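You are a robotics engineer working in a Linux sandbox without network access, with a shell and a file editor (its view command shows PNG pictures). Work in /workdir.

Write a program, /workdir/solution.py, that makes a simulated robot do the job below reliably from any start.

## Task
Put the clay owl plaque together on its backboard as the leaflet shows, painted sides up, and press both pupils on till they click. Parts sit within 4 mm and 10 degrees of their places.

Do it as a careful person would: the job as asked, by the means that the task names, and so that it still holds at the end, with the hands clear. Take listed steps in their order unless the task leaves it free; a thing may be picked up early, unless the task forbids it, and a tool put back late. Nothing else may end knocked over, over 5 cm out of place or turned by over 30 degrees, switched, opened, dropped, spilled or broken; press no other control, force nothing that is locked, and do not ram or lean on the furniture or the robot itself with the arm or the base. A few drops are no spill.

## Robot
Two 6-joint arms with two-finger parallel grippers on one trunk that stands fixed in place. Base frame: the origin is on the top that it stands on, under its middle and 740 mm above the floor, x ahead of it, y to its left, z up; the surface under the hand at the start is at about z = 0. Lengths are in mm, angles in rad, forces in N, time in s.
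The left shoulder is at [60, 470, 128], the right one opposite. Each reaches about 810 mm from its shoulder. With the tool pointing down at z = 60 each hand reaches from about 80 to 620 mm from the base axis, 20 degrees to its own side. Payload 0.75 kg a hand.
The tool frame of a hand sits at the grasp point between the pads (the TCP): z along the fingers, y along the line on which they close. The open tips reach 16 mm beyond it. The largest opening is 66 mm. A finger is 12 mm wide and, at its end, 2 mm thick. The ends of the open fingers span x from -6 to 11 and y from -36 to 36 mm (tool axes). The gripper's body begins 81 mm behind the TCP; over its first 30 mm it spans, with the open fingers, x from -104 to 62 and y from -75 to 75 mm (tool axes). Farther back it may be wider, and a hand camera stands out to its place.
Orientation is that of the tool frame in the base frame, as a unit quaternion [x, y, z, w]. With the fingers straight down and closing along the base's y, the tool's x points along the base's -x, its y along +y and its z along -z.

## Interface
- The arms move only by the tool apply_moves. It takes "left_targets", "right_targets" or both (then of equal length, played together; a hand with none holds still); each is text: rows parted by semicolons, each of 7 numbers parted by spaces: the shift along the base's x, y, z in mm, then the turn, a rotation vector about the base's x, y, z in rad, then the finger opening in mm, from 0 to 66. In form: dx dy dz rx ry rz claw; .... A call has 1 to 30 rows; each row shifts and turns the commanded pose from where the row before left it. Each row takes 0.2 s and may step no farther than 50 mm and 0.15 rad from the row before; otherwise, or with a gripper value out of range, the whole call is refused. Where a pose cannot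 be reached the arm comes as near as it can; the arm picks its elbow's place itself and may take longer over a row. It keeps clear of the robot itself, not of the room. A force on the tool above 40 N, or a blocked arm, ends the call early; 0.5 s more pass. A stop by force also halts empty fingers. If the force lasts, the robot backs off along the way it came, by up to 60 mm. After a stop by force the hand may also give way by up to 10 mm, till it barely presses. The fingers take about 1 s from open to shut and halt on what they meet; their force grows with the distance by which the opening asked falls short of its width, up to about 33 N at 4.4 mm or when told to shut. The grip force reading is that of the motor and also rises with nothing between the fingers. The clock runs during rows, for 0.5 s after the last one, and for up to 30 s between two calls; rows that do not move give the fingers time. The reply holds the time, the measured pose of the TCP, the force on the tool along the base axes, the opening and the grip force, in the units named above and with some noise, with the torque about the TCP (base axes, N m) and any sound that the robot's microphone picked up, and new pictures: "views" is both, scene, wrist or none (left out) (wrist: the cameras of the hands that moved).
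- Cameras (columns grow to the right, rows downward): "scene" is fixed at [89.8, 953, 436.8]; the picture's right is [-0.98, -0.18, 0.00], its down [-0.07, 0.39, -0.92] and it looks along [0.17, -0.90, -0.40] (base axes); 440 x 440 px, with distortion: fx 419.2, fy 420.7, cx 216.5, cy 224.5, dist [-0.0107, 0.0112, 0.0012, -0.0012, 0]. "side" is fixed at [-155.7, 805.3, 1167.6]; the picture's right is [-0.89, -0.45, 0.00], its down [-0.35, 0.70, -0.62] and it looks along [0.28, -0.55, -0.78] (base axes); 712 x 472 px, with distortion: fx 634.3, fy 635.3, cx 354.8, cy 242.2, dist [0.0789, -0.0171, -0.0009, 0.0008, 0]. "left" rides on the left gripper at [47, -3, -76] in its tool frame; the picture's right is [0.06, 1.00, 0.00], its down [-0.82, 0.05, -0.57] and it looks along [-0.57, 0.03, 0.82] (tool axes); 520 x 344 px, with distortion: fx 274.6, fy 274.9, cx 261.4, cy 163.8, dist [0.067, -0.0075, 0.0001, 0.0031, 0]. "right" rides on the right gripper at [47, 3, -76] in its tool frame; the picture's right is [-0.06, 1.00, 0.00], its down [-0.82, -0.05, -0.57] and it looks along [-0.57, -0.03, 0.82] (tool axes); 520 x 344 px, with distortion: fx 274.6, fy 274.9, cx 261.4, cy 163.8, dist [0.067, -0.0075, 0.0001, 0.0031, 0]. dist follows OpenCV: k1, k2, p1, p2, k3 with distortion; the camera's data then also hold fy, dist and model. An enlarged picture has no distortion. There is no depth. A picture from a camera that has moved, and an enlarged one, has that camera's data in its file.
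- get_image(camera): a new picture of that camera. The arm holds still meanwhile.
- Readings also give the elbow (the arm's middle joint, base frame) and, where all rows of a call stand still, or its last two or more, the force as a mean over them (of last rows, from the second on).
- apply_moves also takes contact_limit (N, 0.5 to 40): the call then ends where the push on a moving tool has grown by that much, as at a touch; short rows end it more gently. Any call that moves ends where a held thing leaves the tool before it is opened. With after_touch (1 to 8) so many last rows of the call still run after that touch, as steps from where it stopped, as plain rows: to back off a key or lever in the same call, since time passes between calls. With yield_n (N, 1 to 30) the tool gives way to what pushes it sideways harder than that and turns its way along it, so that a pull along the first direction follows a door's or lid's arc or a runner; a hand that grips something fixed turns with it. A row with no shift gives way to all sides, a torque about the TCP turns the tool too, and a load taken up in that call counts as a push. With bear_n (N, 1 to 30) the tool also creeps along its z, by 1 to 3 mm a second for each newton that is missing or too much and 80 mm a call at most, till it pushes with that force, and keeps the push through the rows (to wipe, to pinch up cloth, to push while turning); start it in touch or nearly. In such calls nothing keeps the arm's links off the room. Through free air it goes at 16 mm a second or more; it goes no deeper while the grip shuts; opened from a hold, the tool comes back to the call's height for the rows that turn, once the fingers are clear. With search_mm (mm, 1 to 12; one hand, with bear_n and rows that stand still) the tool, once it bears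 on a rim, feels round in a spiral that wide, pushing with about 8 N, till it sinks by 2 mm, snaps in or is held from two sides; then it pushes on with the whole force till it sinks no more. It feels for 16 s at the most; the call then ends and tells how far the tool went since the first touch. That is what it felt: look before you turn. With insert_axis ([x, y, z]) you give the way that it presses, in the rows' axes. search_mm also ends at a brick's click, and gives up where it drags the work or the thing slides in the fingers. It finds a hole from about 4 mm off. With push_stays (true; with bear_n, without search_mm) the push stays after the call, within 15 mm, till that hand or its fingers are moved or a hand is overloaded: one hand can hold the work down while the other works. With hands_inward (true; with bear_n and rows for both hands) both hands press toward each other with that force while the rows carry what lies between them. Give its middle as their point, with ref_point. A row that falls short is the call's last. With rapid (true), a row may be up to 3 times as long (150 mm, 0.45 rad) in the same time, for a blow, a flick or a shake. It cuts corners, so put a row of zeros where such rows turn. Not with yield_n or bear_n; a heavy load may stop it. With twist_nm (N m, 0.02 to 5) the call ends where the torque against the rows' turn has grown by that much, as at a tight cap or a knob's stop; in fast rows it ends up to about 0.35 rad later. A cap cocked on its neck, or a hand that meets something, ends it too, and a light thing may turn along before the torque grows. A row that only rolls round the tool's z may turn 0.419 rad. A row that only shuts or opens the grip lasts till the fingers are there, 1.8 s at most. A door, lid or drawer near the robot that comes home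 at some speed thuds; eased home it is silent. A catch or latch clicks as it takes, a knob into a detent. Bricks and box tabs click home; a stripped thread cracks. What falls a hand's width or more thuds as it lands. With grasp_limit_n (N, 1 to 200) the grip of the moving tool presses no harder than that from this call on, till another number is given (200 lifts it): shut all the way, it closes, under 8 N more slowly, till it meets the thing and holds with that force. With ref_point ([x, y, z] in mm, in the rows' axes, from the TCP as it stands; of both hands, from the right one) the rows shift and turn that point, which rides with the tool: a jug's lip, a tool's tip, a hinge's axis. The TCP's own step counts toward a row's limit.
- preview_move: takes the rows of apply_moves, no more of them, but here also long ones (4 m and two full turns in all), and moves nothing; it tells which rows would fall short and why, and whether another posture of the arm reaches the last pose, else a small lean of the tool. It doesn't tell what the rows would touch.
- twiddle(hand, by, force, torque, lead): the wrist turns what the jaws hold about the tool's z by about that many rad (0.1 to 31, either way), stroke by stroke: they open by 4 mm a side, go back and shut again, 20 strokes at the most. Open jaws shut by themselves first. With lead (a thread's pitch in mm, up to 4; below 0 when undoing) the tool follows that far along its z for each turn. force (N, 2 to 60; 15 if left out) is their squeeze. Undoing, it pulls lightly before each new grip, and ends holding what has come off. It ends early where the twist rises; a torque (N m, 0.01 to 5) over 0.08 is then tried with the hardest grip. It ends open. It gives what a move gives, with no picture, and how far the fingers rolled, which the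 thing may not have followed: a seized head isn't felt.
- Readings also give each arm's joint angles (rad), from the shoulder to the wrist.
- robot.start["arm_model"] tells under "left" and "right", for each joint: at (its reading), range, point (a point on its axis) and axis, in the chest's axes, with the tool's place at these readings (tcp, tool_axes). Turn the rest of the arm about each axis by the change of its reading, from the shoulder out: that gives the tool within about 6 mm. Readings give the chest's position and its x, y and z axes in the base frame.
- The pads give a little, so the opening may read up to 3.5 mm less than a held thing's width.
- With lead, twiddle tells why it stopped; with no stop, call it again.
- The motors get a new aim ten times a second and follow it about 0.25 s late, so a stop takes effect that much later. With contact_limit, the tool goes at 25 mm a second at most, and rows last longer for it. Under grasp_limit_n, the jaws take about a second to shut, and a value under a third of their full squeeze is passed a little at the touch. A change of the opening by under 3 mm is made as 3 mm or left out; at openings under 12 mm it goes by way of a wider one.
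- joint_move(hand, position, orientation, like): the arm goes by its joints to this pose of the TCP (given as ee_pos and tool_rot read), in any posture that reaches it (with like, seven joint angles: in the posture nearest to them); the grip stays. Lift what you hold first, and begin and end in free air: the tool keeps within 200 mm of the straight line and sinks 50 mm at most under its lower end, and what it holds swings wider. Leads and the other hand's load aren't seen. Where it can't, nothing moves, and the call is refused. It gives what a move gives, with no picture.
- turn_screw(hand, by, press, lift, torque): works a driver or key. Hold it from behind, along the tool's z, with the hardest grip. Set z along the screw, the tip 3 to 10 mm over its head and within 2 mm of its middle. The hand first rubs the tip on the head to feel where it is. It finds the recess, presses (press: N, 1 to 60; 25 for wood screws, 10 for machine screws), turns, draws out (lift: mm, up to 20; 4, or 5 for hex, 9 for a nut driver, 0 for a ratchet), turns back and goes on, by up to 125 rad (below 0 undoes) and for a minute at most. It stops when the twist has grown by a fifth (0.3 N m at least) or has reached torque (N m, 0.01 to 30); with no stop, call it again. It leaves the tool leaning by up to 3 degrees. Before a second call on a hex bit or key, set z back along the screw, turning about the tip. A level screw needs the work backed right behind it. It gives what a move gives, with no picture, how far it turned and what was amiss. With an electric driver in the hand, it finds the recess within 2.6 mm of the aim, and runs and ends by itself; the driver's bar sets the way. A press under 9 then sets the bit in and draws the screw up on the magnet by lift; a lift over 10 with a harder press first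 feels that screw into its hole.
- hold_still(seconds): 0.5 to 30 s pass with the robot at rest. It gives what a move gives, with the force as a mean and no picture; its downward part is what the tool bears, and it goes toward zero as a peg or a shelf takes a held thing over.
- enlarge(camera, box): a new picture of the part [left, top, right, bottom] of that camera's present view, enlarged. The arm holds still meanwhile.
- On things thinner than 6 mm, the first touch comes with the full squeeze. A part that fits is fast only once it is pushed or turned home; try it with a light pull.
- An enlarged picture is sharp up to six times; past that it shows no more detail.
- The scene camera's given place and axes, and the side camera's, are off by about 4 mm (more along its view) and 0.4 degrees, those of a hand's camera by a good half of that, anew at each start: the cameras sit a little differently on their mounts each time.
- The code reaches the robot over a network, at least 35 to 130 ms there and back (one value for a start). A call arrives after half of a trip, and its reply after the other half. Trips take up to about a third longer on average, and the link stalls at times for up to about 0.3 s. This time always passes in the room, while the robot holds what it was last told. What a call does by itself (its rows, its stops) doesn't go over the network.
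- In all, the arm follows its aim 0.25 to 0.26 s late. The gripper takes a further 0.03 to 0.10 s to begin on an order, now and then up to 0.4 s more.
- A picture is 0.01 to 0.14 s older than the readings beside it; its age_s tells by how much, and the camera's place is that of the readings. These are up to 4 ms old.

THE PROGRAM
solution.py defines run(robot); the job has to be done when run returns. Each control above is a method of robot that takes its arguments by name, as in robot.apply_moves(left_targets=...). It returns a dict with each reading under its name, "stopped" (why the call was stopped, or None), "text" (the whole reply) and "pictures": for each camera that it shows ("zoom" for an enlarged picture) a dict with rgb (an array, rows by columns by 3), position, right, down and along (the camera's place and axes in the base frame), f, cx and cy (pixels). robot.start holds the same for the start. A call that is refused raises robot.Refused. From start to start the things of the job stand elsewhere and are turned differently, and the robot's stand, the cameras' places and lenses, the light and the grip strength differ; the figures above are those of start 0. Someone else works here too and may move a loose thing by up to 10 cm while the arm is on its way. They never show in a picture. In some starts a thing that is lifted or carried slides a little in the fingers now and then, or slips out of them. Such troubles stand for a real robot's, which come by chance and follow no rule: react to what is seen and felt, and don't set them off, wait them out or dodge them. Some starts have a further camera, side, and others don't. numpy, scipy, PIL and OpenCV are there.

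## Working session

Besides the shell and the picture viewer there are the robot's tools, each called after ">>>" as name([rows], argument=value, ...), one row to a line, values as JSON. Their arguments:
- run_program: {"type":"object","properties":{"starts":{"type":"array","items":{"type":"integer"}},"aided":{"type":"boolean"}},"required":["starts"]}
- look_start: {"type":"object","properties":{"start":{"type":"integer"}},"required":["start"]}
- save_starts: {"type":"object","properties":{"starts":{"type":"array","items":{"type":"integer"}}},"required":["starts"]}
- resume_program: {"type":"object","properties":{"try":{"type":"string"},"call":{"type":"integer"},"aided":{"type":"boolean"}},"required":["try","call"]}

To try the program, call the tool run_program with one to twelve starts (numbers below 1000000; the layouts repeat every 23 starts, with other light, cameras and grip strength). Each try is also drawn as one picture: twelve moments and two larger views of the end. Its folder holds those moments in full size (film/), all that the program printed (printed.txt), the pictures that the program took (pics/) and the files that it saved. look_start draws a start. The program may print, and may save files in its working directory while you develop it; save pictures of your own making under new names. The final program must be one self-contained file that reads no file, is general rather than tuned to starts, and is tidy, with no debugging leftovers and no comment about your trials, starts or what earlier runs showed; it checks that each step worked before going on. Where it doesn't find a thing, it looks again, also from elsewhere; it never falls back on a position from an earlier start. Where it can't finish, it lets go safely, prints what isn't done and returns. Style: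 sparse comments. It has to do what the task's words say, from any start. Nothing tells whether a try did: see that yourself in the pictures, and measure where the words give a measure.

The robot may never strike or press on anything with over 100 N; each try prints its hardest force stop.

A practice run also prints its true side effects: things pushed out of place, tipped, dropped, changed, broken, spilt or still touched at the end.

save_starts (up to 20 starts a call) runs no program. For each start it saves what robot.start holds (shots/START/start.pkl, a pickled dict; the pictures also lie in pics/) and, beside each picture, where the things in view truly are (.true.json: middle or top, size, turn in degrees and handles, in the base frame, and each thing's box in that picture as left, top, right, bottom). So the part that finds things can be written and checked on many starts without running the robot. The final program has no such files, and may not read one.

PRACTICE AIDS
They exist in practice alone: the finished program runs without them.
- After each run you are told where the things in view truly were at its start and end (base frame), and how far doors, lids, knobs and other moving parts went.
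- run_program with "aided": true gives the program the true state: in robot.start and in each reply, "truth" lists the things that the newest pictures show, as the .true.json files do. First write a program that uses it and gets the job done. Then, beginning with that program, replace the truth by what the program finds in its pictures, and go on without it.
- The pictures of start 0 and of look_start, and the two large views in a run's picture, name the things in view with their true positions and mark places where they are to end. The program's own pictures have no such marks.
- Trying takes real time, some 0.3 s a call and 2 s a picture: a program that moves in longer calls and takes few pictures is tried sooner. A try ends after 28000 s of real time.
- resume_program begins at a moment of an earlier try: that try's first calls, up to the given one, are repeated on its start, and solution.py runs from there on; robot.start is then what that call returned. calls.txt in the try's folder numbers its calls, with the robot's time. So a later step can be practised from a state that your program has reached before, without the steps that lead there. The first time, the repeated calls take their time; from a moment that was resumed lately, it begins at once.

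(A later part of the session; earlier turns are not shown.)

```bash
cd /workdir && ls -la . src runs && cat build.py src/a_geo.py src/b_model.py
```

```text
.:
total 192
drwxr-xr-x  9 agent agent  4096 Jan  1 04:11 .
drwxr-xr-x 22 root  root   4096 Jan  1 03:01 ..
-rw-r--r--  1 agent agent   813 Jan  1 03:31 an1.py
-rw-r--r--  1 agent agent  1627 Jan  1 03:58 an2.py
-rw-r--r--  1 agent agent  1397 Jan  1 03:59 an3.py
-rw-r--r--  1 agent agent  1095 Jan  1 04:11 an4.py
-rw-r--r--  1 agent agent 38919 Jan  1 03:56 ba.pkl
-rw-r--r--  1 agent agent  5814 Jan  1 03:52 ba.py
-rw-r--r--  1 agent agent 24504 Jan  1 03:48 ba1.pkl
-rw-r--r--  1 agent agent   363 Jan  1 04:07 build.py
-rw-r--r--  1 agent agent   759 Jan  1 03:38 ds.py
-rw-r--r--  1 agent agent  2095 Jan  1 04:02 fb.py
-rw-r--r--  1 agent agent   885 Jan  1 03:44 lib.py
-rw-r--r--  1 agent agent   854 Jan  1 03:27 mont.py
drwxr-xr-x  3 agent agent  4096 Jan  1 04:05 old
drwxr-xr-x  2 agent agent  4096 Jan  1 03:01 pics
drwxr-xr-x 15 agent agent  4096 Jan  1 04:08 runs
-rw-r--r--  1 agent agent  4863 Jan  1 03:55 shapes0.py
drwxr-xr-x 14 agent agent  4096 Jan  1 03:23 shots
-rw-r--r--  1 agent agent 34184 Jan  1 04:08 solution.py
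drwxr-xr-x  2 agent agent  4096 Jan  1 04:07 src
drwxr-xr-x  3 agent agent  4096 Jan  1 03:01 start0
-rw-r--r--  1 agent agent   874 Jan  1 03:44 t1.py
drwxr-xr-x  2 agent agent  4096 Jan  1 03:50 tmp

runs:
total 60
drwxr-xr-x 15 agent agent 4096 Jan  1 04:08 .
drwxr-xr-x  9 agent agent 4096 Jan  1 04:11 ..
drwxr-xr-x  3 agent agent 4096 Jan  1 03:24 002_start1
drwxr-xr-x  4 agent agent 4096 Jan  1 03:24 003_start0
drwxr-xr-x  4 agent agent 4096 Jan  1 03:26 004_start0
drwxr-xr-x  4 agent agent 4096 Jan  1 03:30 005_start0
drwxr-xr-x  4 agent agent 4096 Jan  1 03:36 006_start0
drwxr-xr-x  4 agent agent 4096 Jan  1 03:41 007_start0
drwxr-xr-x  4 agent agent 4096 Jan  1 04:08 008_start1
drwxr-xr-x  4 agent agent 4096 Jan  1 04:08 008_start2
drwxr-xr-x  4 agent agent 4096 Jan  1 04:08 008_start3
drwxr-xr-x  4 agent agent 4096 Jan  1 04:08 008_start4
drwxr-xr-x  4 agent agent 4096 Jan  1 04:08 008_start5
drwxr-xr-x  4 agent agent 4096 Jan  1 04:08 008_start7
drwxr-xr-x  4 agent agent 4096 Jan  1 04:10 009_start1

src:
total 76
drwxr-xr-x 2 agent agent  4096 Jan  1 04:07 .
drwxr-xr-x 9 agent agent  4096 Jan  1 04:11 ..
-rw-r--r-- 1 agent agent  1774 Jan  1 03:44 a_geo.py
-rw-r--r-- 1 agent agent  2365 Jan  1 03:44 b_model.py
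-rw-r--r-- 1 agent agent 12569 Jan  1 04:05 c_vision.py
-rw-r--r-- 1 agent agent  1462 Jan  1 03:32 cam0.py
-rw-r--r-- 1 agent agent  8408 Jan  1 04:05 d_shapes.py
-rw-r--r-- 1 agent agent   693 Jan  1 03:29 dev.py
-rw-r--r-- 1 agent agent  7219 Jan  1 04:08 e_arm.py
-rw-r--r-- 1 agent agent  1371 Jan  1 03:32 k0.py
-rw-r--r-- 1 agent agent  1685 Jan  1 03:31 kin.py
-rw-r--r-- 1 agent agent  1154 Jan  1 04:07 t.py
-rw-r--r-- 1 agent agent  1517 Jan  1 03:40 th.py
import sys
parts=['a_geo','b_model','c_vision','d_shapes','e_arm','f_room','g_find','h_job']
import os
src=''.join(open(f'/workdir/src/{p}.py').read() for p in parts if os.path.exists(f'/workdir/src/{p}.py'))
if __name__=='__main__':
    for extra in sys.argv[1:]: src+='\n'+open(f'/workdir/src/{extra}.py').read()
    open('/workdir/solution.py','w').write(src)
import cv2
import numpy as np
from scipy.ndimage import gaussian_filter1d
from scipy.spatial import ConvexHull
from scipy.spatial.transform import Rotation

PI = np.pi
DEG = PI / 180
UP = np.array([0.0, 0.0, 1.0])
norm = np.linalg.norm


# ---------------------------------------------------------------- poses

def rot(vector):
    return cv2.Rodrigues(np.asarray(vector, float))[0]


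def rotvec(R):
    return Rotation.from_matrix(R[:3, :3]).as_rotvec()


def rot_z(a):
    c, s = np.cos(a), np.sin(a)
    return np.array([[c, -s, 0], [s, c, 0], [0, 0, 1.0]])


def rot_y(a):
    c, s = np.cos(a), np.sin(a)
    return np.array([[c, 0, s], [0, 1.0, 0], [-s, 0, c]])


def pose(p=(0, 0, 0), R=np.eye(3)):
    T = np.eye(4)
    T[:3, :3], T[:3, 3] = R, p
    return T


def flat(x, y, yaw=0.0, z=0.0):
    return pose((x, y, z), rot_z(yaw))


def inv(T):
    return pose(-T[:3, :3].T @ T[:3, 3], T[:3, :3].T)


def apply(T, points):
    return np.asarray(points, float) @ T[:3, :3].T + T[:3, 3]


def nudged(T, step):
    """T shifted by step[:3] and turned about its own origin by step[3:], in the outer axes."""
    return pose(T[:3, 3] + step[:3], rot(step[3:]) @ T[:3, :3])


def between(A, B):
    return np.r_[B[:3, 3] - A[:3, 3], rotvec(B[:3, :3] @ A[:3, :3].T)]


def raised(T, dz):
    return pose(dz * UP) @ T


def yaw_of(T):
    return np.arctan2(T[1, 0] - T[0, 1], T[0, 0] + T[1, 1])


def lean_of(T):
    return np.arccos(np.clip(T[2, 2], -1, 1))


def wrap(a):
    return (a + PI) % (2 * PI) - PI


def unit(v):
    return v / np.maximum(norm(v, axis=-1, keepdims=True), 1e-9)


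def spread(shift, height, lean, yaw):
    """Standard deviations of a pose, from mm and degrees."""
    return np.array([shift, shift, height, lean * DEG, lean * DEG, yaw * DEG])


# ---------------------------------------------------------------- models

class Model:
    """A rigid thing made of convex parts: (corners, colour, brightness of the side faces)."""

    def __init__(self, parts, step=1.0):
        self.parts, samples, first = [], [], 0
        for corners, colour, shade in parts:
            hull = ConvexHull(corners)
            middle = (corners.min(0) + corners.max(0)) / 2
            planes = np.unique(hull.equations.round(6), axis=0)
            self.parts.append((planes, middle, norm(corners - middle, axis=1).max(), np.array(colour, float), shade))
            normals = hull.equations[:, :3]
            for f, k in zip(*np.nonzero(hull.neighbors > np.arange(len(normals))[:, None])):
                g = hull.neighbors[f, k]
                if normals[f] @ normals[g] < 0.99999:
                    a, b = np.delete(hull.simplices[f], k)
                    n = max(1, round(norm(corners[a] - corners[b]) / step))
                    samples += [(first + a, first + b, (i + 0.5) / n, *normals[f], *normals[g]) for i in range(n)]
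            first += len(corners)
        samples = np.array(samples)
        self.corners = np.vstack([p[0] for p in parts])
        self.ends, self.along = samples[:, :2].astype(int), samples[:, 2:3]
        a, b = self.corners[self.ends.T]
        self.points, self.tangents = a + self.along * (b - a), unit(b - a)
        self.faces = samples[:, 3:6], samples[:, 6:9]
        self.sharp = np.sum(self.faces[0] * self.faces[1], 1) < 0.5
        self.middle = (self.corners.min(0) + self.corners.max(0)) / 2
        self.radius = norm(self.corners - self.middle, axis=1).max()
        self.convex = [p[0] for p in parts]


def rim(x, y, r, z, n=None):
    n = n or (1 if r == 0 else 8 if r < 1.2 else 16 if r < 4.3 else 32)
    a = np.arange(n) * 2 * PI / n
    return np.c_[x + r * np.cos(a), y + r * np.sin(a), np.full(n, float(z))]


def slab(circles, colour, top=10.0, bottom=0.0, shade=0.5, n=None):
    """The upright prism round some circles (x, y, radius)."""
    return np.vstack([rim(*c, z, n) for c in circles for z in (bottom, top)]), colour, shade


def both_sides(circles):
    return [(s * x, y, r) for x, y, r in circles for s in ((1, -1) if x else (1,))]


def mirrored(parts):
    return [(corners * (-1, 1, 1), colour, shade) for corners, colour, shade in parts]
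```

```bash
cd /workdir && cat src/c_vision.py src/d_shapes.py
```

```text
# ---------------------------------------------------------------- seeing

def tone(rgb):
    """Colour as brightness (at half weight) and two hues; a camera's gain and cast only shift these."""
    r, g, b = np.moveaxis(np.log(np.asarray(rgb, np.float32) + 8), -1, 0)
    return np.stack([(r + 2 * g + b) / 8, r - g, 0.7 * (b - g)], -1)


def lookup(image, uv):
    uv = np.asarray(uv, np.float32)
    grid = uv.reshape(len(uv), -1, 2)
    values = cv2.remap(image, grid[..., 0], grid[..., 1], cv2.INTER_LINEAR, borderMode=cv2.BORDER_REPLICATE)
    return values.reshape(uv.shape[:-1] + image.shape[2:])


class Picture:
    """T is the camera's pose in the room, lens its pose on the tool."""

    def __init__(self, data):
        self.rgb = np.asarray(data["rgb"], np.float32)
        self.size = np.array(self.rgb.shape[1::-1])
        self.f = np.array([data["f"], data.get("fy", data["f"])], float)
        self.centre = np.array([data["cx"], data["cy"]], float)
        self.dist = np.array(data.get("dist", [0] * 5), float)
        u, _, v = np.linalg.svd(np.array([data["right"], data["down"], data["along"]], float).T)
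        self.T, self.lens = pose(data["position"], u @ v), np.eye(4)
        self.tones = tone(cv2.GaussianBlur(self.rgb, (0, 0), 0.7))

    def pixels(self, local):
        xy = np.clip(local[..., :2] / np.maximum(local[..., 2:], 1e-3), -1.6, 1.6)
        x, y = xy[..., 0], xy[..., 1]
        r2 = x * x + y * y
        k1, k2, p1, p2, _ = self.dist
        g = 1 + r2 * (k1 + r2 * k2)
        bent = np.stack([x * g + 2 * p1 * x * y + p2 * (r2 + 2 * x * x),
                         y * g + p1 * (r2 + 2 * y * y) + 2 * p2 * x * y], -1)
        return bent * self.f + self.centre

    def rays(self, uv):
        d = np.concatenate([(uv - self.centre) / self.f, np.ones(uv.shape[:-1] + (1,))], -1)
        for _ in range(4):
            d[..., :2] -= 0.92 * (self.pixels(d) - uv) / self.f
        return unit(d)

    def holds(self, uv, margin=0):
        return np.all((uv >= margin) & (uv <= self.size - 1 - margin), -1)

    def cover(self, bodies):
        """The pixels that these bodies take up."""
        mask = np.zeros(self.size[::-1], np.uint8)
        for body in bodies:
            for corners in body.model.convex:
                X = apply(body.local(self), corners)
                if X[:, 2].min() > 1:
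                    uv = X[:, :2] / X[:, 2:] * self.f + self.centre if body.carried else self.pixels(X)
                    cv2.fillConvexPoly(mask, cv2.convexHull(uv.round().astype(np.int32)), 1)
        return mask


class Body:
    """A model at a pose, in the tool's frame if carried.

    A fit moves it by its own spread and, through its basis, with the unknowns that all bodies share.
    """

    def __init__(self, model, T, own=None, basis=None, carried=False, measured=True):
        self.model, self.T, self.own, self.basis = model, T, own, basis
        self.carried, self.measured = carried, measured
        self.edges, self.support = 0, 0.0

    def local(self, picture):
        return inv(picture.lens if self.carried else picture.T) @ self.T

    def seen(self, support=0.6, edges=25):
        return self.support >= support and self.edges >= edges


def cast(bodies, picture, rays):
    """Distance, body index (-1 for the table) and colour of what the camera's rays meet first."""
    down = rays @ picture.T[2, :3]
    depth = np.where(down < -1e-3, -picture.T[2, 3] / np.minimum(down, -1e-3), 1e6) + 20
    owner = np.full(len(rays), -1)
    colour = np.tile(np.array(TABLE, float), (len(rays), 1))

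    def near(directions, middle, radius):
        distance = norm(middle)
        if distance <= radius:
            return np.arange(len(directions))
        return np.nonzero(directions @ middle > np.sqrt(distance ** 2 - radius ** 2))[0]

    for index, body in enumerate(bodies):
        L = body.local(picture)
        some = near(rays, apply(L, body.model.middle), body.model.radius)
        if not len(some):
            continue
        origin, directions = inv(L)[:3, 3], rays[some] @ L[:3, :3]
        for planes, middle, radius, paint, shade in body.model.parts:
            few = near(directions, middle - origin, radius)
            if not len(few):
                continue
            slope = directions[few] @ planes[:, :3].T + 1e-12
            t = -(planes[:, :3] @ origin + planes[:, 3]) / slope
            entering = np.where(slope < 0, t, -1e9)
            enter, leave = entering.max(1), np.where(slope > 0, t, 1e9).min(1)
            hit = (enter < leave) & (enter > 0) & (enter < depth[some[few]] - 1e-3)
            ids = some[few[hit]]
            depth[ids], owner[ids] = enter[hit], index
            colour[ids] = paint * np.where(planes[entering[hit].argmax(1), 2:3] > 0.7, 1.0, shade)
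    return depth, owner, colour


class Edges:
    """The bodies' edges that a picture should show, and where it does show them."""

    def __init__(self, picture, bodies):
        self.picture, self.bodies = picture, bodies
        rows = [np.zeros((0, 7))]
        for index, body in enumerate(bodies):
            if body.measured:
                m, L = body.model, body.local(picture)
                sight = inv(L)[:3, 3] - m.points
                front = [np.sum(sight * n, 1) > 0 for n in m.faces]
                ids = np.nonzero((front[0] != front[1]) | (front[0] & m.sharp))[0]
                X = apply(L, m.points[ids])
                uv = picture.pixels(X)
                tangent = picture.pixels(X + 0.1 * m.tangents[ids] @ L[:3, :3].T) - uv
                good = np.nonzero(picture.holds(uv, 5) & (X[:, 2] > 20) & (norm(tangent, axis=1) > 0.02))[0]
                cell = max(2.5, norm(tangent[good], axis=1).sum() / 60)
                good = good[np.unique((uv[good] // cell) @ (1, 4096), return_index=True)[1]]
                rows.append(np.c_[np.full(len(good), index), ids[good], uv[good],
                                  unit(tangent[good]) @ [[0, 1], [-1, 0]], norm(X[good], axis=1)])
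        rows = np.vstack(rows)
        probes = rows[:, None, 2:4] + np.array([-2.6, -0.6, 0, 0.6, 2.6])[:, None] * rows[:, None, 4:6]
        depth, owner, colour = cast(bodies, picture, picture.rays(probes.reshape(-1, 2)))
        depth, owner, shades = depth.reshape(-1, 5), owner.reshape(-1, 5), tone(colour).reshape(-1, 5, 3)
        contrast = shades[:, 3] - shades[:, 1]
        blind = np.array([not b.measured for b in bodies] + [False])
        keep = ((depth[:, 2] > rows[:, 6] - 0.4) & (norm(contrast, axis=1) > 0.09) & ~blind[owner].any(1)
                & (norm(shades[:, [0, 4]] - shades[:, [1, 3]], axis=2).max(1) < 0.04)
                & (owner[:, [1, 3]] == rows[:, :1]).any(1))
        rows = rows[keep]
        self.body, self.sample = rows[:, :2].astype(int).T
        self.uv, self.normal, self.contrast = rows[:, 2:4], rows[:, 4:6], contrast[keep]
        self.points = np.array([bodies[b].model.points[s] for b, s in zip(self.body, self.sample)]).reshape(-1, 3)
        self.target, self.found = self.uv.copy(), np.zeros(len(rows), bool)

    def response(self, ids, uv):
        across = 1.6 * self.normal[ids, None]
        step = lookup(self.picture.tones, uv + across) - lookup(self.picture.tones, uv - across)
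        contrast = self.contrast[ids, None]
        along = np.sum(step * contrast, -1) / np.sum(contrast ** 2, -1)
        return along * np.clip(along * norm(contrast, axis=-1) / (norm(step, axis=-1) + 0.01), 0, 1) ** 2

    def best_shift(self, ids, reach):
        """The shift in the picture that lays these edges best on the picture's."""
        if len(ids) < 10:
            return np.zeros(2)
        ids = ids[::len(ids) // 300 + 1]
        steps = np.arange(-reach, reach + 0.1, 2.0)
        shifts = np.stack(np.meshgrid(steps, steps), -1).reshape(-1, 2)
        score = np.clip(self.response(ids, self.uv[ids, None] + shifts), 0, 0.7).mean(0)
        score = cv2.GaussianBlur(score.reshape(len(steps), -1), (0, 0), 0.8).ravel()
        return shifts[np.argmax(score * (1 - 0.1 * np.sum(shifts ** 2, 1) / reach ** 2))]

    def search(self, reach, shift):
        if not len(self.uv):
            return
        ids = np.arange(len(self.uv))
        steps = np.arange(-reach - 0.5, reach + 0.6, 0.5)
        start, normal = (self.uv + shift)[:, None], self.normal[:, None]
        sideways = [k * normal @ [[0, 1], [-1, 0]] for k in (-1, 0, 1)]
        r = gaussian_filter1d(sum(self.response(ids, start + steps[:, None] * normal + s) for s in sideways) / 3, 1, 1)
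        peak = (r[:, 1:-1] >= r[:, :-2]) & (r[:, 1:-1] > r[:, 2:]) & (r[:, 1:-1] > 0.22)
        score = peak * np.minimum(r[:, 1:-1], 0.8) * np.exp(-0.7 * (steps[1:-1] / reach) ** 2)
        start = start + steps[1 + score.argmax(1), None, None] * normal
        fine = np.arange(-3.5, 3.6, 0.5)
        line = sum(lookup(self.picture.rgb, start + fine[:, None] * normal + s) for s in sideways)
        weights = (line[:, 11] - line[:, 3]) / (line[:, 11] + line[:, 3] + 60)
        slope = gaussian_filter1d(np.sum(line * weights[:, None], -1), 1.4, 1, order=1, mode="nearest")
        k = 4 + slope[:, 4:11].argmax(1)
        a, b, c = (slope[ids, k + j] for j in (-1, 0, 1))
        offset = fine[k] + 0.25 * (a - c) / np.minimum(a - 2 * b + c, -1e-6)
        offset += 0.37 * np.clip(self.contrast[:, 0], -0.5, 0.5)  # the brighter side bleeds over
        self.found = (score.max(1) > 0) & (b >= a) & (b >= c)
        self.target = start[:, 0] + np.clip(offset, -2, 2)[:, None] * self.normal

    def misfit(self):
        """Distances in pixels from the found edges, their gradients and the points, in the camera's frame."""
        frames = np.array([b.local(self.picture) for b in self.bodies])[self.body]
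        X = np.einsum("nij,nj->ni", frames[:, :3, :3], self.points) + frames[:, :3, 3]
        gradient = self.normal * self.picture.f / X[:, 2:]
        gradient = np.c_[gradient, -np.sum(gradient * X[:, :2], 1) / X[:, 2]]
        return np.sum((self.picture.pixels(X) - self.target) * self.normal, 1), gradient, X


def fit(picture, eye, bodies, doubt, reaches=(6, 3, 2.5), sweep=0):
    """Moves the eye (the tool that bears the camera) and the bodies till their edges lie on the picture's.

    doubt is the covariance of the shared unknowns; their correction and new covariance are returned.
    """
    n, private = len(doubt), [b for b in bodies if b.own is not None]
    prior = np.diag(np.concatenate([np.ones(n)] + [b.own ** -2.0 for b in private]))
    prior[:n, :n] = np.linalg.inv(doubt)
    first, moves = {}, {}
    for b in [eye] + bodies:
        first[b], moves[b] = b.T, np.zeros((6, len(prior)))
        if b.basis is not None:
            moves[b][:, :n] = b.basis
    for i, b in enumerate(private):
        moves[b][:, n + 6 * i:n + 6 * i + 6] = np.eye(6)
    x = np.zeros(len(prior))
    picture.T = eye.T @ picture.lens
    for reach in reaches:
        edges = Edges(picture, bodies)
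        shift = np.zeros((len(edges.uv), 2))
        if sweep:
            group = np.array([i if b.basis is None else -1 for i, b in enumerate(bodies)])[edges.body]
            for g in np.unique(group):
                shift[group == g] = edges.best_shift(np.nonzero(group == g)[0], sweep)
        edges.search(reach, shift)
        for width in ([sweep] if sweep else []) + [reach / k for k in (1, 2, 3, 4, 5)]:
            r, gradient, X = edges.misfit()
            J = np.zeros((len(r), len(x)))
            for index in np.unique(edges.body):
                body, ids = bodies[index], edges.body == index
                camera = picture.lens if body.carried else picture.T
                g, P = gradient[ids] @ camera[:3, :3].T, apply(camera, X[ids])
                for b, sign in ((body, 1),) if body.carried else ((body, 1), (eye, -1)):
                    J[ids] += sign * np.c_[g, np.cross(P - b.T[:3, 3], g)] @ moves[b]
            crowd = 1 + np.bincount(edges.body)[edges.body] / 100
            weight = edges.found / (1 + (r / width) ** 2) ** 2 / max(0.6, width) ** 2 / crowd
            H = prior + J.T @ (J * weight[:, None])
            x -= np.linalg.solve(H, prior @ x + J.T @ (weight * r))
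            for b in first:
                b.T = nudged(first[b], moves[b] @ x)
            picture.T = eye.T @ picture.lens
        sweep = 0
    close = edges.found & (abs(edges.misfit()[0]) < 1.0)
    for index, b in enumerate(bodies):
        b.edges = np.sum(edges.body == index)
        b.support = np.sum(close[edges.body == index]) / max(b.edges, 1)
    return x[:n], np.linalg.inv(H)[:n, :n]


# ---------------------------------------------------------------- the plaque and the fingers

TABLE, WOOD, BLACK = (92, 108, 90), (135, 115, 85), (35, 35, 35)


def peg(x, y, foot, top, r=3.0):
    rims = ((r, foot + 0.02), (r, top - 2.2), (0.53 * r, top))
    return np.vstack([rim(x, y, radius, z, 16) for radius, z in rims]), WOOD, 1.0


def holes(points, colour, r=3.58):
    return [slab([(x, y, r)], np.array(colour) / 4 + 4, 10.02, 8, 1.0, 16) for x, y in points]


def oval(x, y, yaw, length, width, colour, top=10.0):
    outline = apply(flat(x, y, yaw), rim(0, 0, 1, 0, 20) * (length, width, 0))
    return np.vstack([outline, outline + top * UP]), colour, 0.5


class Kind:
    """A shape with its origin between its holes. A grip is (x, y, heading of the line of closing, width)."""

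    def __init__(self, name, parts, sockets=(), grips=(), round_=False):
        self.name, self.model, self.grips, self.round = name, Model(parts), grips, round_
        self.sockets = np.array([(x, y, 0.0) for x, y in sockets])
        self.colour, self.top = parts[0][1], parts[0][0][:, 2].max()
        self.outlines = [c[:, :2] for c, colour, _ in parts if np.array_equal(colour, self.colour)]
        self.centre = (np.vstack(self.outlines).min(0) + np.vstack(self.outlines).max(0)) / 2
        self.span = norm(np.vstack(self.outlines) - self.centre, axis=1).max()
        self.area = self.stencil(0.0, 1.0).sum()

    def stencil(self, yaw, cell):
        half = int((self.span + 8) / cell) + 1
        mask = np.zeros((8 * half + 4, 8 * half + 4), np.uint8)
        for outline in self.outlines:
            points = (outline - self.centre) @ rot_z(yaw)[:2, :2].T * 4 / cell + 4 * half + 1.5
            cv2.fillConvexPoly(mask, cv2.convexHull(points.round().astype(np.int32)), 1)
        return cv2.resize(mask.astype(np.float32), None, fx=0.25, fy=0.25, interpolation=cv2.INTER_AREA)


PAIR, EYES = [(0, 9.5), (0, -9.5)], [(24, 0), (-24, 0)]


def wing(size, side, length, colour, grip):
    tips = [(13.13, 6.85 - length), (-0.06, 12.59 - length), (-13.25, 19.84 - length)]
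    y = tips[2][1]
    outline = np.vstack([rim(0, 1.42, 20.1, 0)[8:17, :2], rim(17.81, 19.35, 2.17, 0)[:5, :2], [(19.98, y), (-20.1, y)]])
    parts = [slab([(*p, 0) for p in outline], colour)]
    parts += [slab([(*tip, 6.85), (tip[0], y + 2, 6.85)], colour) for tip in tips] + holes(PAIR, colour)
    return Kind(f"{size} {side} wing", parts if side == "left" else mirrored(parts), PAIR, [(0, grip, 0, 40)])


def breast(size, length, colour, grip):
    y = 12.63 - length
    parts = [slab(both_sides([(25.83, 19.32, 2.21), (28.04, y, 0)]), colour)]
    parts += [slab([(*tip, 9.62)], colour) for tip in ((18.42, y), (-18.42, y), (0, y - 3))]
    return Kind(f"{size} breast piece", parts + holes(PAIR, colour), PAIR, [(0, grip, 0, 56)])


def head(colour=(88, 56, 44)):
    ear = [slab([(64.8, 39.28, 2.62), (37.85, 27.96, 0), (60.5, -11.8, 0)], colour)]
    parts = [slab(both_sides([(39.28, -7.35, 22.9), (49.85, 27.96, 0)]), colour)] + ear + mirrored(ear)
    return Kind("head", parts + holes(EYES, colour), EYES, [(x, -1.1, PI / 2, 58.2) for x in (-24, -16, 16, 24)])


def face(colour=(185, 172, 150)):
    parts = [slab([(*eye, 25.03)], colour, n=48) for eye in EYES]
    parts += [slab(both_sides([(0, -30.06, 2.24), (11.85, -16.04, 0), (0, 9.57, 2.24)]), colour)]
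    parts += holes(EYES, colour) + [peg(0, y, 10, 19, 2.53) for y in (-12, -22)]
    return Kind("face", parts, EYES, [(x, 0, a * DEG, 50) for x, _ in EYES for a in (60, 75, 90, 105, 120)])


def branch(colour=(100, 78, 62), leaf=(62, 115, 55)):
    spine = [(-77.8, 1.9, 13.07), (-39.7, -1.07, 13.07), (30.7, 0, 13.07), (78, 2.95, 13.05)]
    sockets = [(58, 0), (-58, 0)]
    parts = [slab(spine[i:i + 2], colour) for i in range(3)]
    parts += [oval(-71.5, 17.75, 2.13, 13.1, 6.5, leaf, 9.8), oval(73.9, 20.06, 0.94, 13.1, 6.5, leaf, 9.8)]
    parts += holes(sockets, colour, 3.45) + [peg(x, 3.8, 10, 19, 2.53) for x in (-23.5, -11.5, 11.5, 23.5)]
    return Kind("branch", parts, sockets, [(0, -0.47, PI / 2 + 0.015, 26.1)])


def foot(colour=(165, 112, 35)):
    sockets = [(6, 0), (-6, 0)]
    parts = [slab(both_sides([(8.4, 2.4, 4.14), (12.54, -4.95, 0)]), colour)]
    parts += [oval(x, -7.03, PI / 2, 9.05, 4.48, colour) for x in (-8.2, 0, 8.2)]
    return Kind("foot", parts + holes(sockets, colour, 2.97), sockets, [(0, -2.5, 0, 25.2)])


def beak(colour=(170, 88, 35)):
    corners = both_sides([(0, 15.3, 1.69), (6.31, 5, 1.69), (4.5, -5, 1.69), (0, -11.8, 1.69)])
    return Kind("beak", [slab(corners, colour, 13, n=16)], [(0, 5), (0, -5)], [(0, 4, 0, 16)])


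def ring(colour=(185, 155, 40)):
    parts = [slab([(0, 0, 14.92)], colour)] + holes([(0, 0)], colour)
    return Kind("eye ring", parts, [(0, 0)], [(0, 0, 0, 29.8)], True)


def pupil(colour=(30, 30, 29)):
    dome = np.vstack([rim(0, 0, r, z, 32) for r, z in ((8.5, 0), (8.5, 8), (7.8, 9.45), (5.3, 11.3), (2.5, 12.5))])
    return Kind("pupil", [(dome, colour, 1.0)], [(0, 0)], [(0, 0, 0, 17)], True)


BODY_Y, EYE_Y, BRANCH_Y, DECK = 23.74, 79.29, -102.74, 13.1


def backboard(colour=(120, 142, 152)):
    parts = [slab(both_sides([(70.87, y, 25.63) for y in (105.87, -105.87)]), colour, DECK, -30, n=16)]
    parts += [peg(x, BODY_Y + y, DECK, 43) for x in (-52, 0, 52) for _, y in PAIR]
    parts += [peg(x, EYE_Y, DECK, 51) for x, _ in EYES] + [peg(x, BRANCH_Y, DECK, 23.5) for x in (58, -58)]
    return Kind("backboard", parts)


class Seat:
    """Where a piece belongs on the board, and how high the pegs for it stand."""

    def __init__(self, kind, x, y, layer, tips):
        self.kind, self.T, self.tips = kind, flat(x, y, 0, DECK + 10 * layer), tips


def leaflet_steps():
    def layer(n, size, wing_size, breast_size):
        return [Seat(breast(size, *breast_size), 0, BODY_Y, n, 43),
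                Seat(wing(size, "left", *wing_size), -52, BODY_Y, n, 43),
                Seat(wing(size, "right", *wing_size), 52, BODY_Y, n, 43)]

    feet, rings, pupils = foot(), ring(), pupil()
    return [layer(0, "long", (88.25, (88, 58, 46), -22), (107.07, (180, 145, 88), -28)),
            [Seat(branch(), 0, BRANCH_Y, 0, 23.5), Seat(head(), 0, EYE_Y, 0, 51)],
            layer(1, "medium", (58.23, (130, 74, 48), -12), (69.15, (195, 172, 125), -15)),
            [Seat(feet, x, BRANCH_Y + 3.8, 1, DECK + 19) for x in (-17.5, 17.5)] + [Seat(face(), 0, EYE_Y, 1, 51)],
            layer(2, "short", (30.3, (175, 110, 50), -4.5), (31.06, (195, 186, 168), -3)),
            [Seat(beak(), 0, EYE_Y - 17, 2, DECK + 29)] + [Seat(rings, x, EYE_Y, 2, 51) for x, _ in EYES],
            [Seat(pupils, x, EYE_Y, 3, 51) for x, _ in EYES]]


TIP = np.array([4.35, 0, 16.0])


def blade(z, margin=0.0):
    """The corners of a cut through the finger on the +y side, at no opening."""
    k = (16 - z) / 25.06
    corners = np.array([(-0.69, -0.15), (9.38, -0.15), (9.38, 1.15), (-0.69, 1.15)])
    corners += k * np.array([(-8.56, 2.27), (5.32, 2.95), (4.94, 11.32), (-8.56, 11.32)])
    return np.c_[corners + margin * np.array([(-1, -1), (1, -1), (1, 1), (-1, 1)]), np.full(4, z + margin)]


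def finger_models():
    knuckle = [(25 + x, y, z - 51) for x, z, _ in rim(0, 0, 7, 0, 12) for y in (6, 26)]
    knuckle += [(x, y, -70) for x in (-10, 20) for y in (5, 28)]
    root = [(x, y, -72) for x in (-26, 10) for y in (5, 26)]
    parts = [(np.vstack([blade(16, 0.4), blade(-40, 0.4), root]), BLACK, 1.0), (np.array(knuckle), BLACK, 1.0)]
    return [Model([(c * (1, side, 1), *look) for c, *look in parts], 50) for side in (1, -1)]


def fingertips(opening):
    corners = np.vstack([blade(16), blade(-9)]) + (0, opening / 2, 0)
    return Model([(corners * (1, side, 1), BLACK, 1.0) for side in (1, -1)], 0.5)


def hand_points(opening):
    """Points on the fingers and on the gripper's body, in the tool's frame."""
    cuts = [blade(z) for z in (*range(16, 3, -1), *range(2, -30, -3), -36, -45)]
    side = np.array([a + t * (b - a) for c in cuts for a, b in (c[:2], c[2:]) for t in np.linspace(0, 1, 7)])
    side[:, 1] += opening / 2
    body = [(x, y, z) for x in np.linspace(-104, 62, 7) for y in np.linspace(-75, 75, 5) for z in (-81, -111)
            if x > -60 or abs(y) < 40]
    body += [(x, y, z) for x in (-140, -110, 55) for y in (-35, 0, 35) for z in (-110, -145, -185)]
    return np.vstack([side, side * (1, -1, 1)]), np.array(body, float)
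```

```bash
cd /workdir && cat src/e_arm.py src/dev.py src/t.py src/kin.py ds.py an4.py
```

```text
# ---------------------------------------------------------------- the arms

UPPER, BEND, FORE, WRIST = 305.9, 0.1974, 300.0, 199.7
LIMITS = np.array([[-2.9, -1.7, 0.62, -2.9, 0.3, -2.9], [2.9, 1.12, 3.0, 2.9, 2.1, 2.9]])
DOWN = pose(R=np.diag([-1.0, 1, -1]))
WIDE = 66.0


def aimed(x, y, z, heading, tilt=0.0):
    """The tool pointing down, its camera looking toward heading and its fingers leaning that way by tilt."""
    return flat(x, y, heading, z) @ pose(R=rot_y(-tilt)) @ DOWN


def heading_of(T):
    return np.arctan2(-T[0, 1], T[1, 1])


def blend(A, B, t, turn=0.0):
    """The pose at the share t of the way from A to B, turning about the vertical by turn."""
    rest = rotvec(rot_z(-turn) @ B[:3, :3] @ A[:3, :3].T)
    return pose(A[:3, 3] + t * (B[:3, 3] - A[:3, 3]), rot_z(t * turn) @ rot(t * rest) @ A[:3, :3])


class Halted(Exception):
    """A move was cut short."""


class Arm:
    """One arm. It learns how far its readings are off (errors) and how far its joints trail their aim (lag)."""

    def __init__(self, robot, side):
        self.robot, self.side = robot, side
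        self.sign = 1 if side == "left" else -1
        self.shoulder = np.array([60, 470 * self.sign, 128.0])
        self.errors = np.zeros(9)
        self.lag = np.array([[0, -6, -2, 0, -10, 0], [3.5, 18, 10, 4, 5, 3.5]]).T / 1000
        self.lag_doubt = np.array([np.diag([0.005, 0.3 * band]) ** 2 for band in self.lag[:, 1]])
        self.claw = WIDE
        self.note(robot.start)
        self.aim = self.reading
        self.lens = inv(self.reading) @ Picture(robot.start["pictures"][side]).T
        self.table_tone = None

    def forward(self, q):
        base = rot_z(q[0])
        fore = base @ rot_y(q[1] + q[2])
        R = fore @ rot_z(q[3]) @ rot_y(q[4]) @ rot_z(q[5])
        return pose(self.shoulder + UPPER * (base @ rot_y(q[1] + BEND))[:, 2] + FORE * fore[:, 2] + WRIST * R[:, 2], R)

    def joints(self, T):
        w = T[:3, 3] - WRIST * T[:3, 2] - self.shoulder
        d, base, lean = norm(w), np.arctan2(w[1], w[0]), np.arctan2(np.hypot(w[0], w[1]), w[2])
        upper = lean - np.arccos(min(1, (UPPER ** 2 + d * d - FORE ** 2) / (2 * UPPER * d)))
        fore = lean + np.arccos(np.clip((FORE ** 2 + d * d - UPPER ** 2) / (2 * FORE * d), -1, 1))
        M = (rot_z(base) @ rot_y(fore)).T @ T[:3, :3]
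        return np.array([base, upper - BEND, fore - upper + BEND, np.arctan2(M[1, 2], M[0, 2]),
                         np.arccos(np.clip(M[2, 2], -1, 1)), np.arctan2(M[2, 1], -M[2, 0])])

    def jacobian(self):
        T = self.forward(self.q)
        return np.array([between(T, self.forward(self.q + step)) for step in np.eye(6) * 1e-5]).T * 1e5

    @property
    def tool(self):
        return pose(self.errors[6:]) @ self.forward(self.q + self.errors[:6])

    def needed(self, T):
        """The joint readings at which the tool is truly at T."""
        return self.joints(pose(-self.errors[6:]) @ T) - self.errors[:6]

    def strain(self, T):
        """How far the joints would be past their limits."""
        q = self.needed(T)
        return np.maximum(0, np.maximum(LIMITS[0] - q, q - LIMITS[1])).sum()

    def note(self, reply):
        self.reading = pose(reply[self.side + "_ee_pos"], Rotation.from_quat(reply[self.side + "_tool_rot"]).as_matrix())
        self.q, self.opening = self.joints(self.reading), reply[self.side + "_grip_width"]
        self.reply = reply

    def picture(self):
        self.send([self.aim], views="wrist")
        picture = Picture(self.reply["pictures"][self.side])
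        picture.lens, picture.T = self.lens, self.tool @ self.lens
        return picture

    def send(self, aims, **options):
        rows = []
        for aim in aims:
            step = between(self.aim, aim)
            n = int(max(norm(step[:3]) / 48, norm(step[3:]) / 0.148)) + 1
            rows += [" ".join(f"{v:.6f}" for v in (*step / n, self.claw))] * n
            self.aim = aim
        for i in range(0, len(rows), 30):
            reply = self.robot.apply_moves(**{self.side + "_targets": ";".join(rows[i:i + 30])}, **options)
            self.note(reply)
            if reply["stopped"]:
                self.aim = self.forward(self.q + self.lag[:, 0])
                self.lag_doubt[:, 0, 0] += 0.01 ** 2
                raise Halted(reply["stopped"])

    def sync(self):
        """Sets the aim to a known pose; only in free air."""
        aim = self.forward(self.q + self.lag[:, 0])
        try:
            self.note(self.robot.joint_move(hand=self.side, position=aim[:3, 3].tolist(),
                                            orientation=Rotation.from_matrix(aim[:3, :3]).as_quat().tolist()))
            self.aim = aim
        except self.robot.Refused:
            self.lag_doubt[:, 0, 0] += 0.01 ** 2

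    def grip(self, opening):
        self.claw = float(np.clip(opening, 0, WIDE))
        self.send([self.aim] * 2)

    def leg(self, A, B):
        """Poses from A to B, one a row, turning the way that the last joint can."""
        change = self.needed(B) - self.needed(A)
        turn = change[0] - change[5] + wrap(heading_of(B) - heading_of(A) - change[0] + change[5])
        lean = norm(rotvec(rot_z(-turn) @ B[:3, :3] @ A[:3, :3].T))
        n = int(max(norm(B[:3, 3] - A[:3, 3]) / 32, np.hypot(turn, lean) / 0.125)) + 3
        speeds = np.minimum(np.minimum(np.arange(1, n + 1), np.arange(n, 0, -1)), 3)
        return [blend(A, B, t, turn) for t in np.cumsum(speeds) / speeds.sum()]

    def glide(self, poses):
        self.lag_doubt[:, 0, 0] += (norm(self.needed(poses[-1]) - self.q) * 0.004) ** 2
        self.send([self.forward(self.needed(T) + self.lag[:, 0]) for T in poses + poses[-1:]])

    def steer(self, target, pace=8.0, learn=True):
        """One short straight move, each joint led by as much as it will trail."""
        start, goal = self.tool, self.needed(target)
        way = np.clip((goal - self.q) / 0.0015, -1, 1)
        h = np.c_[np.ones(6), np.sign(way)]
        variance = np.einsum("ji,jik,jk->j", h, self.lag_doubt, h)
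        lead = self.lag[:, 0] + way * (self.lag[:, 1] - 0.4 * np.sqrt(variance))
        n = int(norm(target[:3, 3] - start[:3, 3]) / pace) + 1
        before = self.q
        self.send([self.forward(self.needed(blend(start, target, min(i / n, 1))) + lead) for i in range(n + 2)])
        miss = goal + lead - self.q - np.sum(h * self.lag, 1)
        for j in np.nonzero(abs(way) == 1)[0] if learn else ():
            if way[j] * (self.q[j] - before[j]) > 0.001 or way[j] * miss[j] > 0:
                gain = self.lag_doubt[j] @ h[j] / (variance[j] + 0.0012 ** 2)
                self.lag[j] += gain * miss[j]
                self.lag_doubt[j] -= np.outer(gain, h[j] @ self.lag_doubt[j])
        self.lag[:, 1] = np.maximum(self.lag[:, 1], 0.001)
        self.lag_doubt += np.diag([0.001, 0.0005]) ** 2

    def settle(self, target, across=0.5, along=1.0, turn=0.5 * DEG, tries=5):
        for attempt in range(tries + 1):
            miss = between(self.tool, target)
            if norm(miss[:2]) < across and abs(miss[2]) < along and norm(miss[3:]) < turn:
                return True
            if attempt < tries:
                self.steer(target)
        return False
import pickle, time as _time
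class Logged:
    """development wrapper: records every call"""
    def __init__(s, robot):
        s._r=robot; s.start=robot.start; s.Refused=robot.Refused; s.n=0
        s.f=open('log.pkl','wb'); s._dump('start',{},robot.start)
    def _dump(s,name,kw,r):
        d={k:v for k,v in r.items() if k!='pictures'}
        d['pictures']={c:{k:v for k,v in p.items() if k!='rgb'} for c,p in (r.get('pictures') or {}).items()}
        pickle.dump((s.n,name,kw,d,_time.time()),s.f); s.f.flush()
    def __getattr__(s,name):
        fn=getattr(s._r,name)
        def call(**kw):
            s.n+=1
            r=fn(**kw); s._dump(name,kw,r); return r
        return call
def run(robot):
    robot=Logged(robot)
    np.set_printoptions(suppress=True,linewidth=200,precision=1)
    A={s:Arm(robot,s) for s in('left','right')}
    for a in A.values():
        a.sync()
        a.glide(a.leg(a.tool,aimed(300,430*a.sign,210,0,-.35)))
    for a in A.values():
        s=a.sign
        a.picture()
        for x,y,h in((230,20,0),(330,100,.8),(400,230,.3),(380,330,1.3),(300,330,1.6),(280,330,2.6),(260,200,2.6),(250,60,2.9),(300,160,1.6)):
            T=aimed(x,y*s,205,h*s,-.35)
            if a.strain(T): print('skip',x,y,h);continue
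            a.glide(a.leg(a.tool,T));a.picture()
        T=aimed(370,40*s,100,0,0)
        a.glide(a.leg(a.tool,T))
        for d in((0,0,0),(0,0,-10),(1.5,0,0),(0,1.5,0),(-1,-1,0),(0,0,-10),(0,0,15),(0,0,-15)):
            T=pose(d)@T;out=[]
            for k in range(5):
                a.steer(T);m=between(a.tool,T);out.append(m[:3])
                if norm(m[:2])<.4 and abs(m[2])<.8: break
            print(a.side[0],d,*out,np.degrees(m[3:]))
        print((a.lag*1000).T.ravel())
        a.glide(a.leg(a.tool,raised(a.tool,100))+a.leg(raised(a.tool,100),aimed(300,430*s,210,0,-.35)))
import numpy as np
from scipy.spatial.transform import Rotation as Rot
UPPER, BEND, FORE, WRIST = 305.9, 0.1974, 300.0, 199.7
def rv(v): return Rot.from_rotvec(v).as_matrix()
def lg(R): return Rot.from_matrix(R).as_rotvec()
def rz(a):
    c,s=np.cos(a),np.sin(a); return np.array([[c,-s,0],[s,c,0],[0,0,1.]])
def ry(a):
    c,s=np.cos(a),np.sin(a); return np.array([[c,0,s],[0,1.,0],[-s,0,c]])
SH={'left':np.array([60,470,128.]),'right':np.array([60,-470,128.])}
def fk(side,q):
    A=rz(q[0]); F=A@ry(q[1]+q[2]); R=F@rz(q[3])@ry(q[4])@rz(q[5])
    return SH[side]+UPPER*(A@ry(q[1]+BEND))[:,2]+FORE*F[:,2]+WRIST*R[:,2],R
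def ik(side,p,R):
    w=p-WRIST*R[:,2]-SH[side]; d=np.linalg.norm(w); az=np.arctan2(w[1],w[0])
    lean=np.arctan2(np.hypot(w[0],w[1]),w[2])
    a=lean-np.arccos(np.clip((UPPER**2+d*d-FORE**2)/(2*UPPER*d),-1,1))
    b=lean+np.arccos(np.clip((FORE**2+d*d-UPPER**2)/(2*FORE*d),-1,1))
    M=(rz(az)@ry(b)).T@R
    return np.array([az,a-BEND,b-a+BEND,np.arctan2(M[1,2],M[0,2]),np.arccos(np.clip(M[2,2],-1,1)),np.arctan2(M[2,1],-M[2,0])])
def jac(side,q):
    p,R=fk(side,q);J=np.zeros((6,6))
    for j in range(6):
        e=np.zeros(6);e[j]=1e-5;p2,R2=fk(side,q+e);J[:3,j]=(p2-p)/1e-5;J[3:,j]=lg(R2@R.T)/1e-5
    return J
def qread(side,r):
    q=np.array(r[side+'_joint angles'])[[0,1,3,4,5,6]]
    return q*(np.array([-1,1,1,-1,1,-1]) if side=='left' else 1)
def pread(side,r): return np.array(r[side+'_ee_pos'],float),Rot.from_quat(r[side+'_tool_rot']).as_matrix()
def loadlog(d):
    import pickle
    out=[]
    with open(d+'/log.pkl','rb') as f:
        while True:
            try: out.append(pickle.load(f))
            except Exception: break
    return out
import sys,glob,re; sys.path.insert(0,'src')
from kin import *
from cam0 import *
from mont import mont
np.set_printoptions(suppress=True,linewidth=200,precision=2)
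def views(d):
    """(call no, name, kw, reply, {camera: Cam}) matched by order"""
    L=loadlog(d); fs=sorted(glob.glob(d+'/pics/*.png'),key=lambda f:(int(f.split('/')[-1].split('_')[0]),f)); groups={}
    for f in fs:
        b=f.split('/')[-1][:-4]; n,c=b.split('_',1); groups.setdefault(int(n),{})[c]=f
    gs=[groups[k] for k in sorted(groups)]; out=[];i=0
    for n,name,kw,r,t in L:
        if r['pictures']:
            if i>=len(gs): break
            assert set(gs[i])==set(r['pictures']),(n,gs[i],list(r['pictures']))
            out.append((n,name,kw,r,gs[i])); i+=1
    return out
import sys; sys.path.insert(0,'src')
from kin import *
np.set_printoptions(suppress=True,linewidth=200,precision=1,formatter={'float':lambda v:'%5.1f'%v})
def trace(d):
  L=loadlog(d);out=[]
  cmd={s:pread(s,L[0][3]) for s in SH}
  for n,name,kw,r,t in L[1:]:
    if name=='joint_move': cmd[kw['hand']]=np.array(kw['position']),Rot.from_quat(kw['orientation']).as_matrix()
    if name!='apply_moves': continue
    for s in SH:
        if s+'_targets' in kw:
            p,R=cmd[s];Q=[]
            for row in kw[s+'_targets'].split(';'):
                v=np.array(row.split(),float);p=p+v[:3];R=rv(v[3:6])@R;Q.append(ik(s,p,R))
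            cmd[s]=p,R
            out.append((n,s,np.array(Q),qread(s,r),ik(s,*pread(s,r)),r))
  return out
if __name__=='__main__':
  T=trace(sys.argv[1]);s=sys.argv[2];T=[t for t in T if t[1]==s];a,b=int(sys.argv[3]),int(sys.argv[4])
  print(T[a][3]*1000)
  for p,t in zip(T[a:b],T[a+1:b+1]):
    print(t[0],len(t[2]),'dcmd',(t[2][-1]-p[2][-1])[[0,1,2,4]]*1e3,'dq',(t[4]-p[4])[[0,1,2,4]]*1e3,'lag',(t[2][-1]-t[4])[[0,1,2,4]]*1e3,'dqr',(t[3]-p[3])[[0,1,2,4]]*1e3)
```

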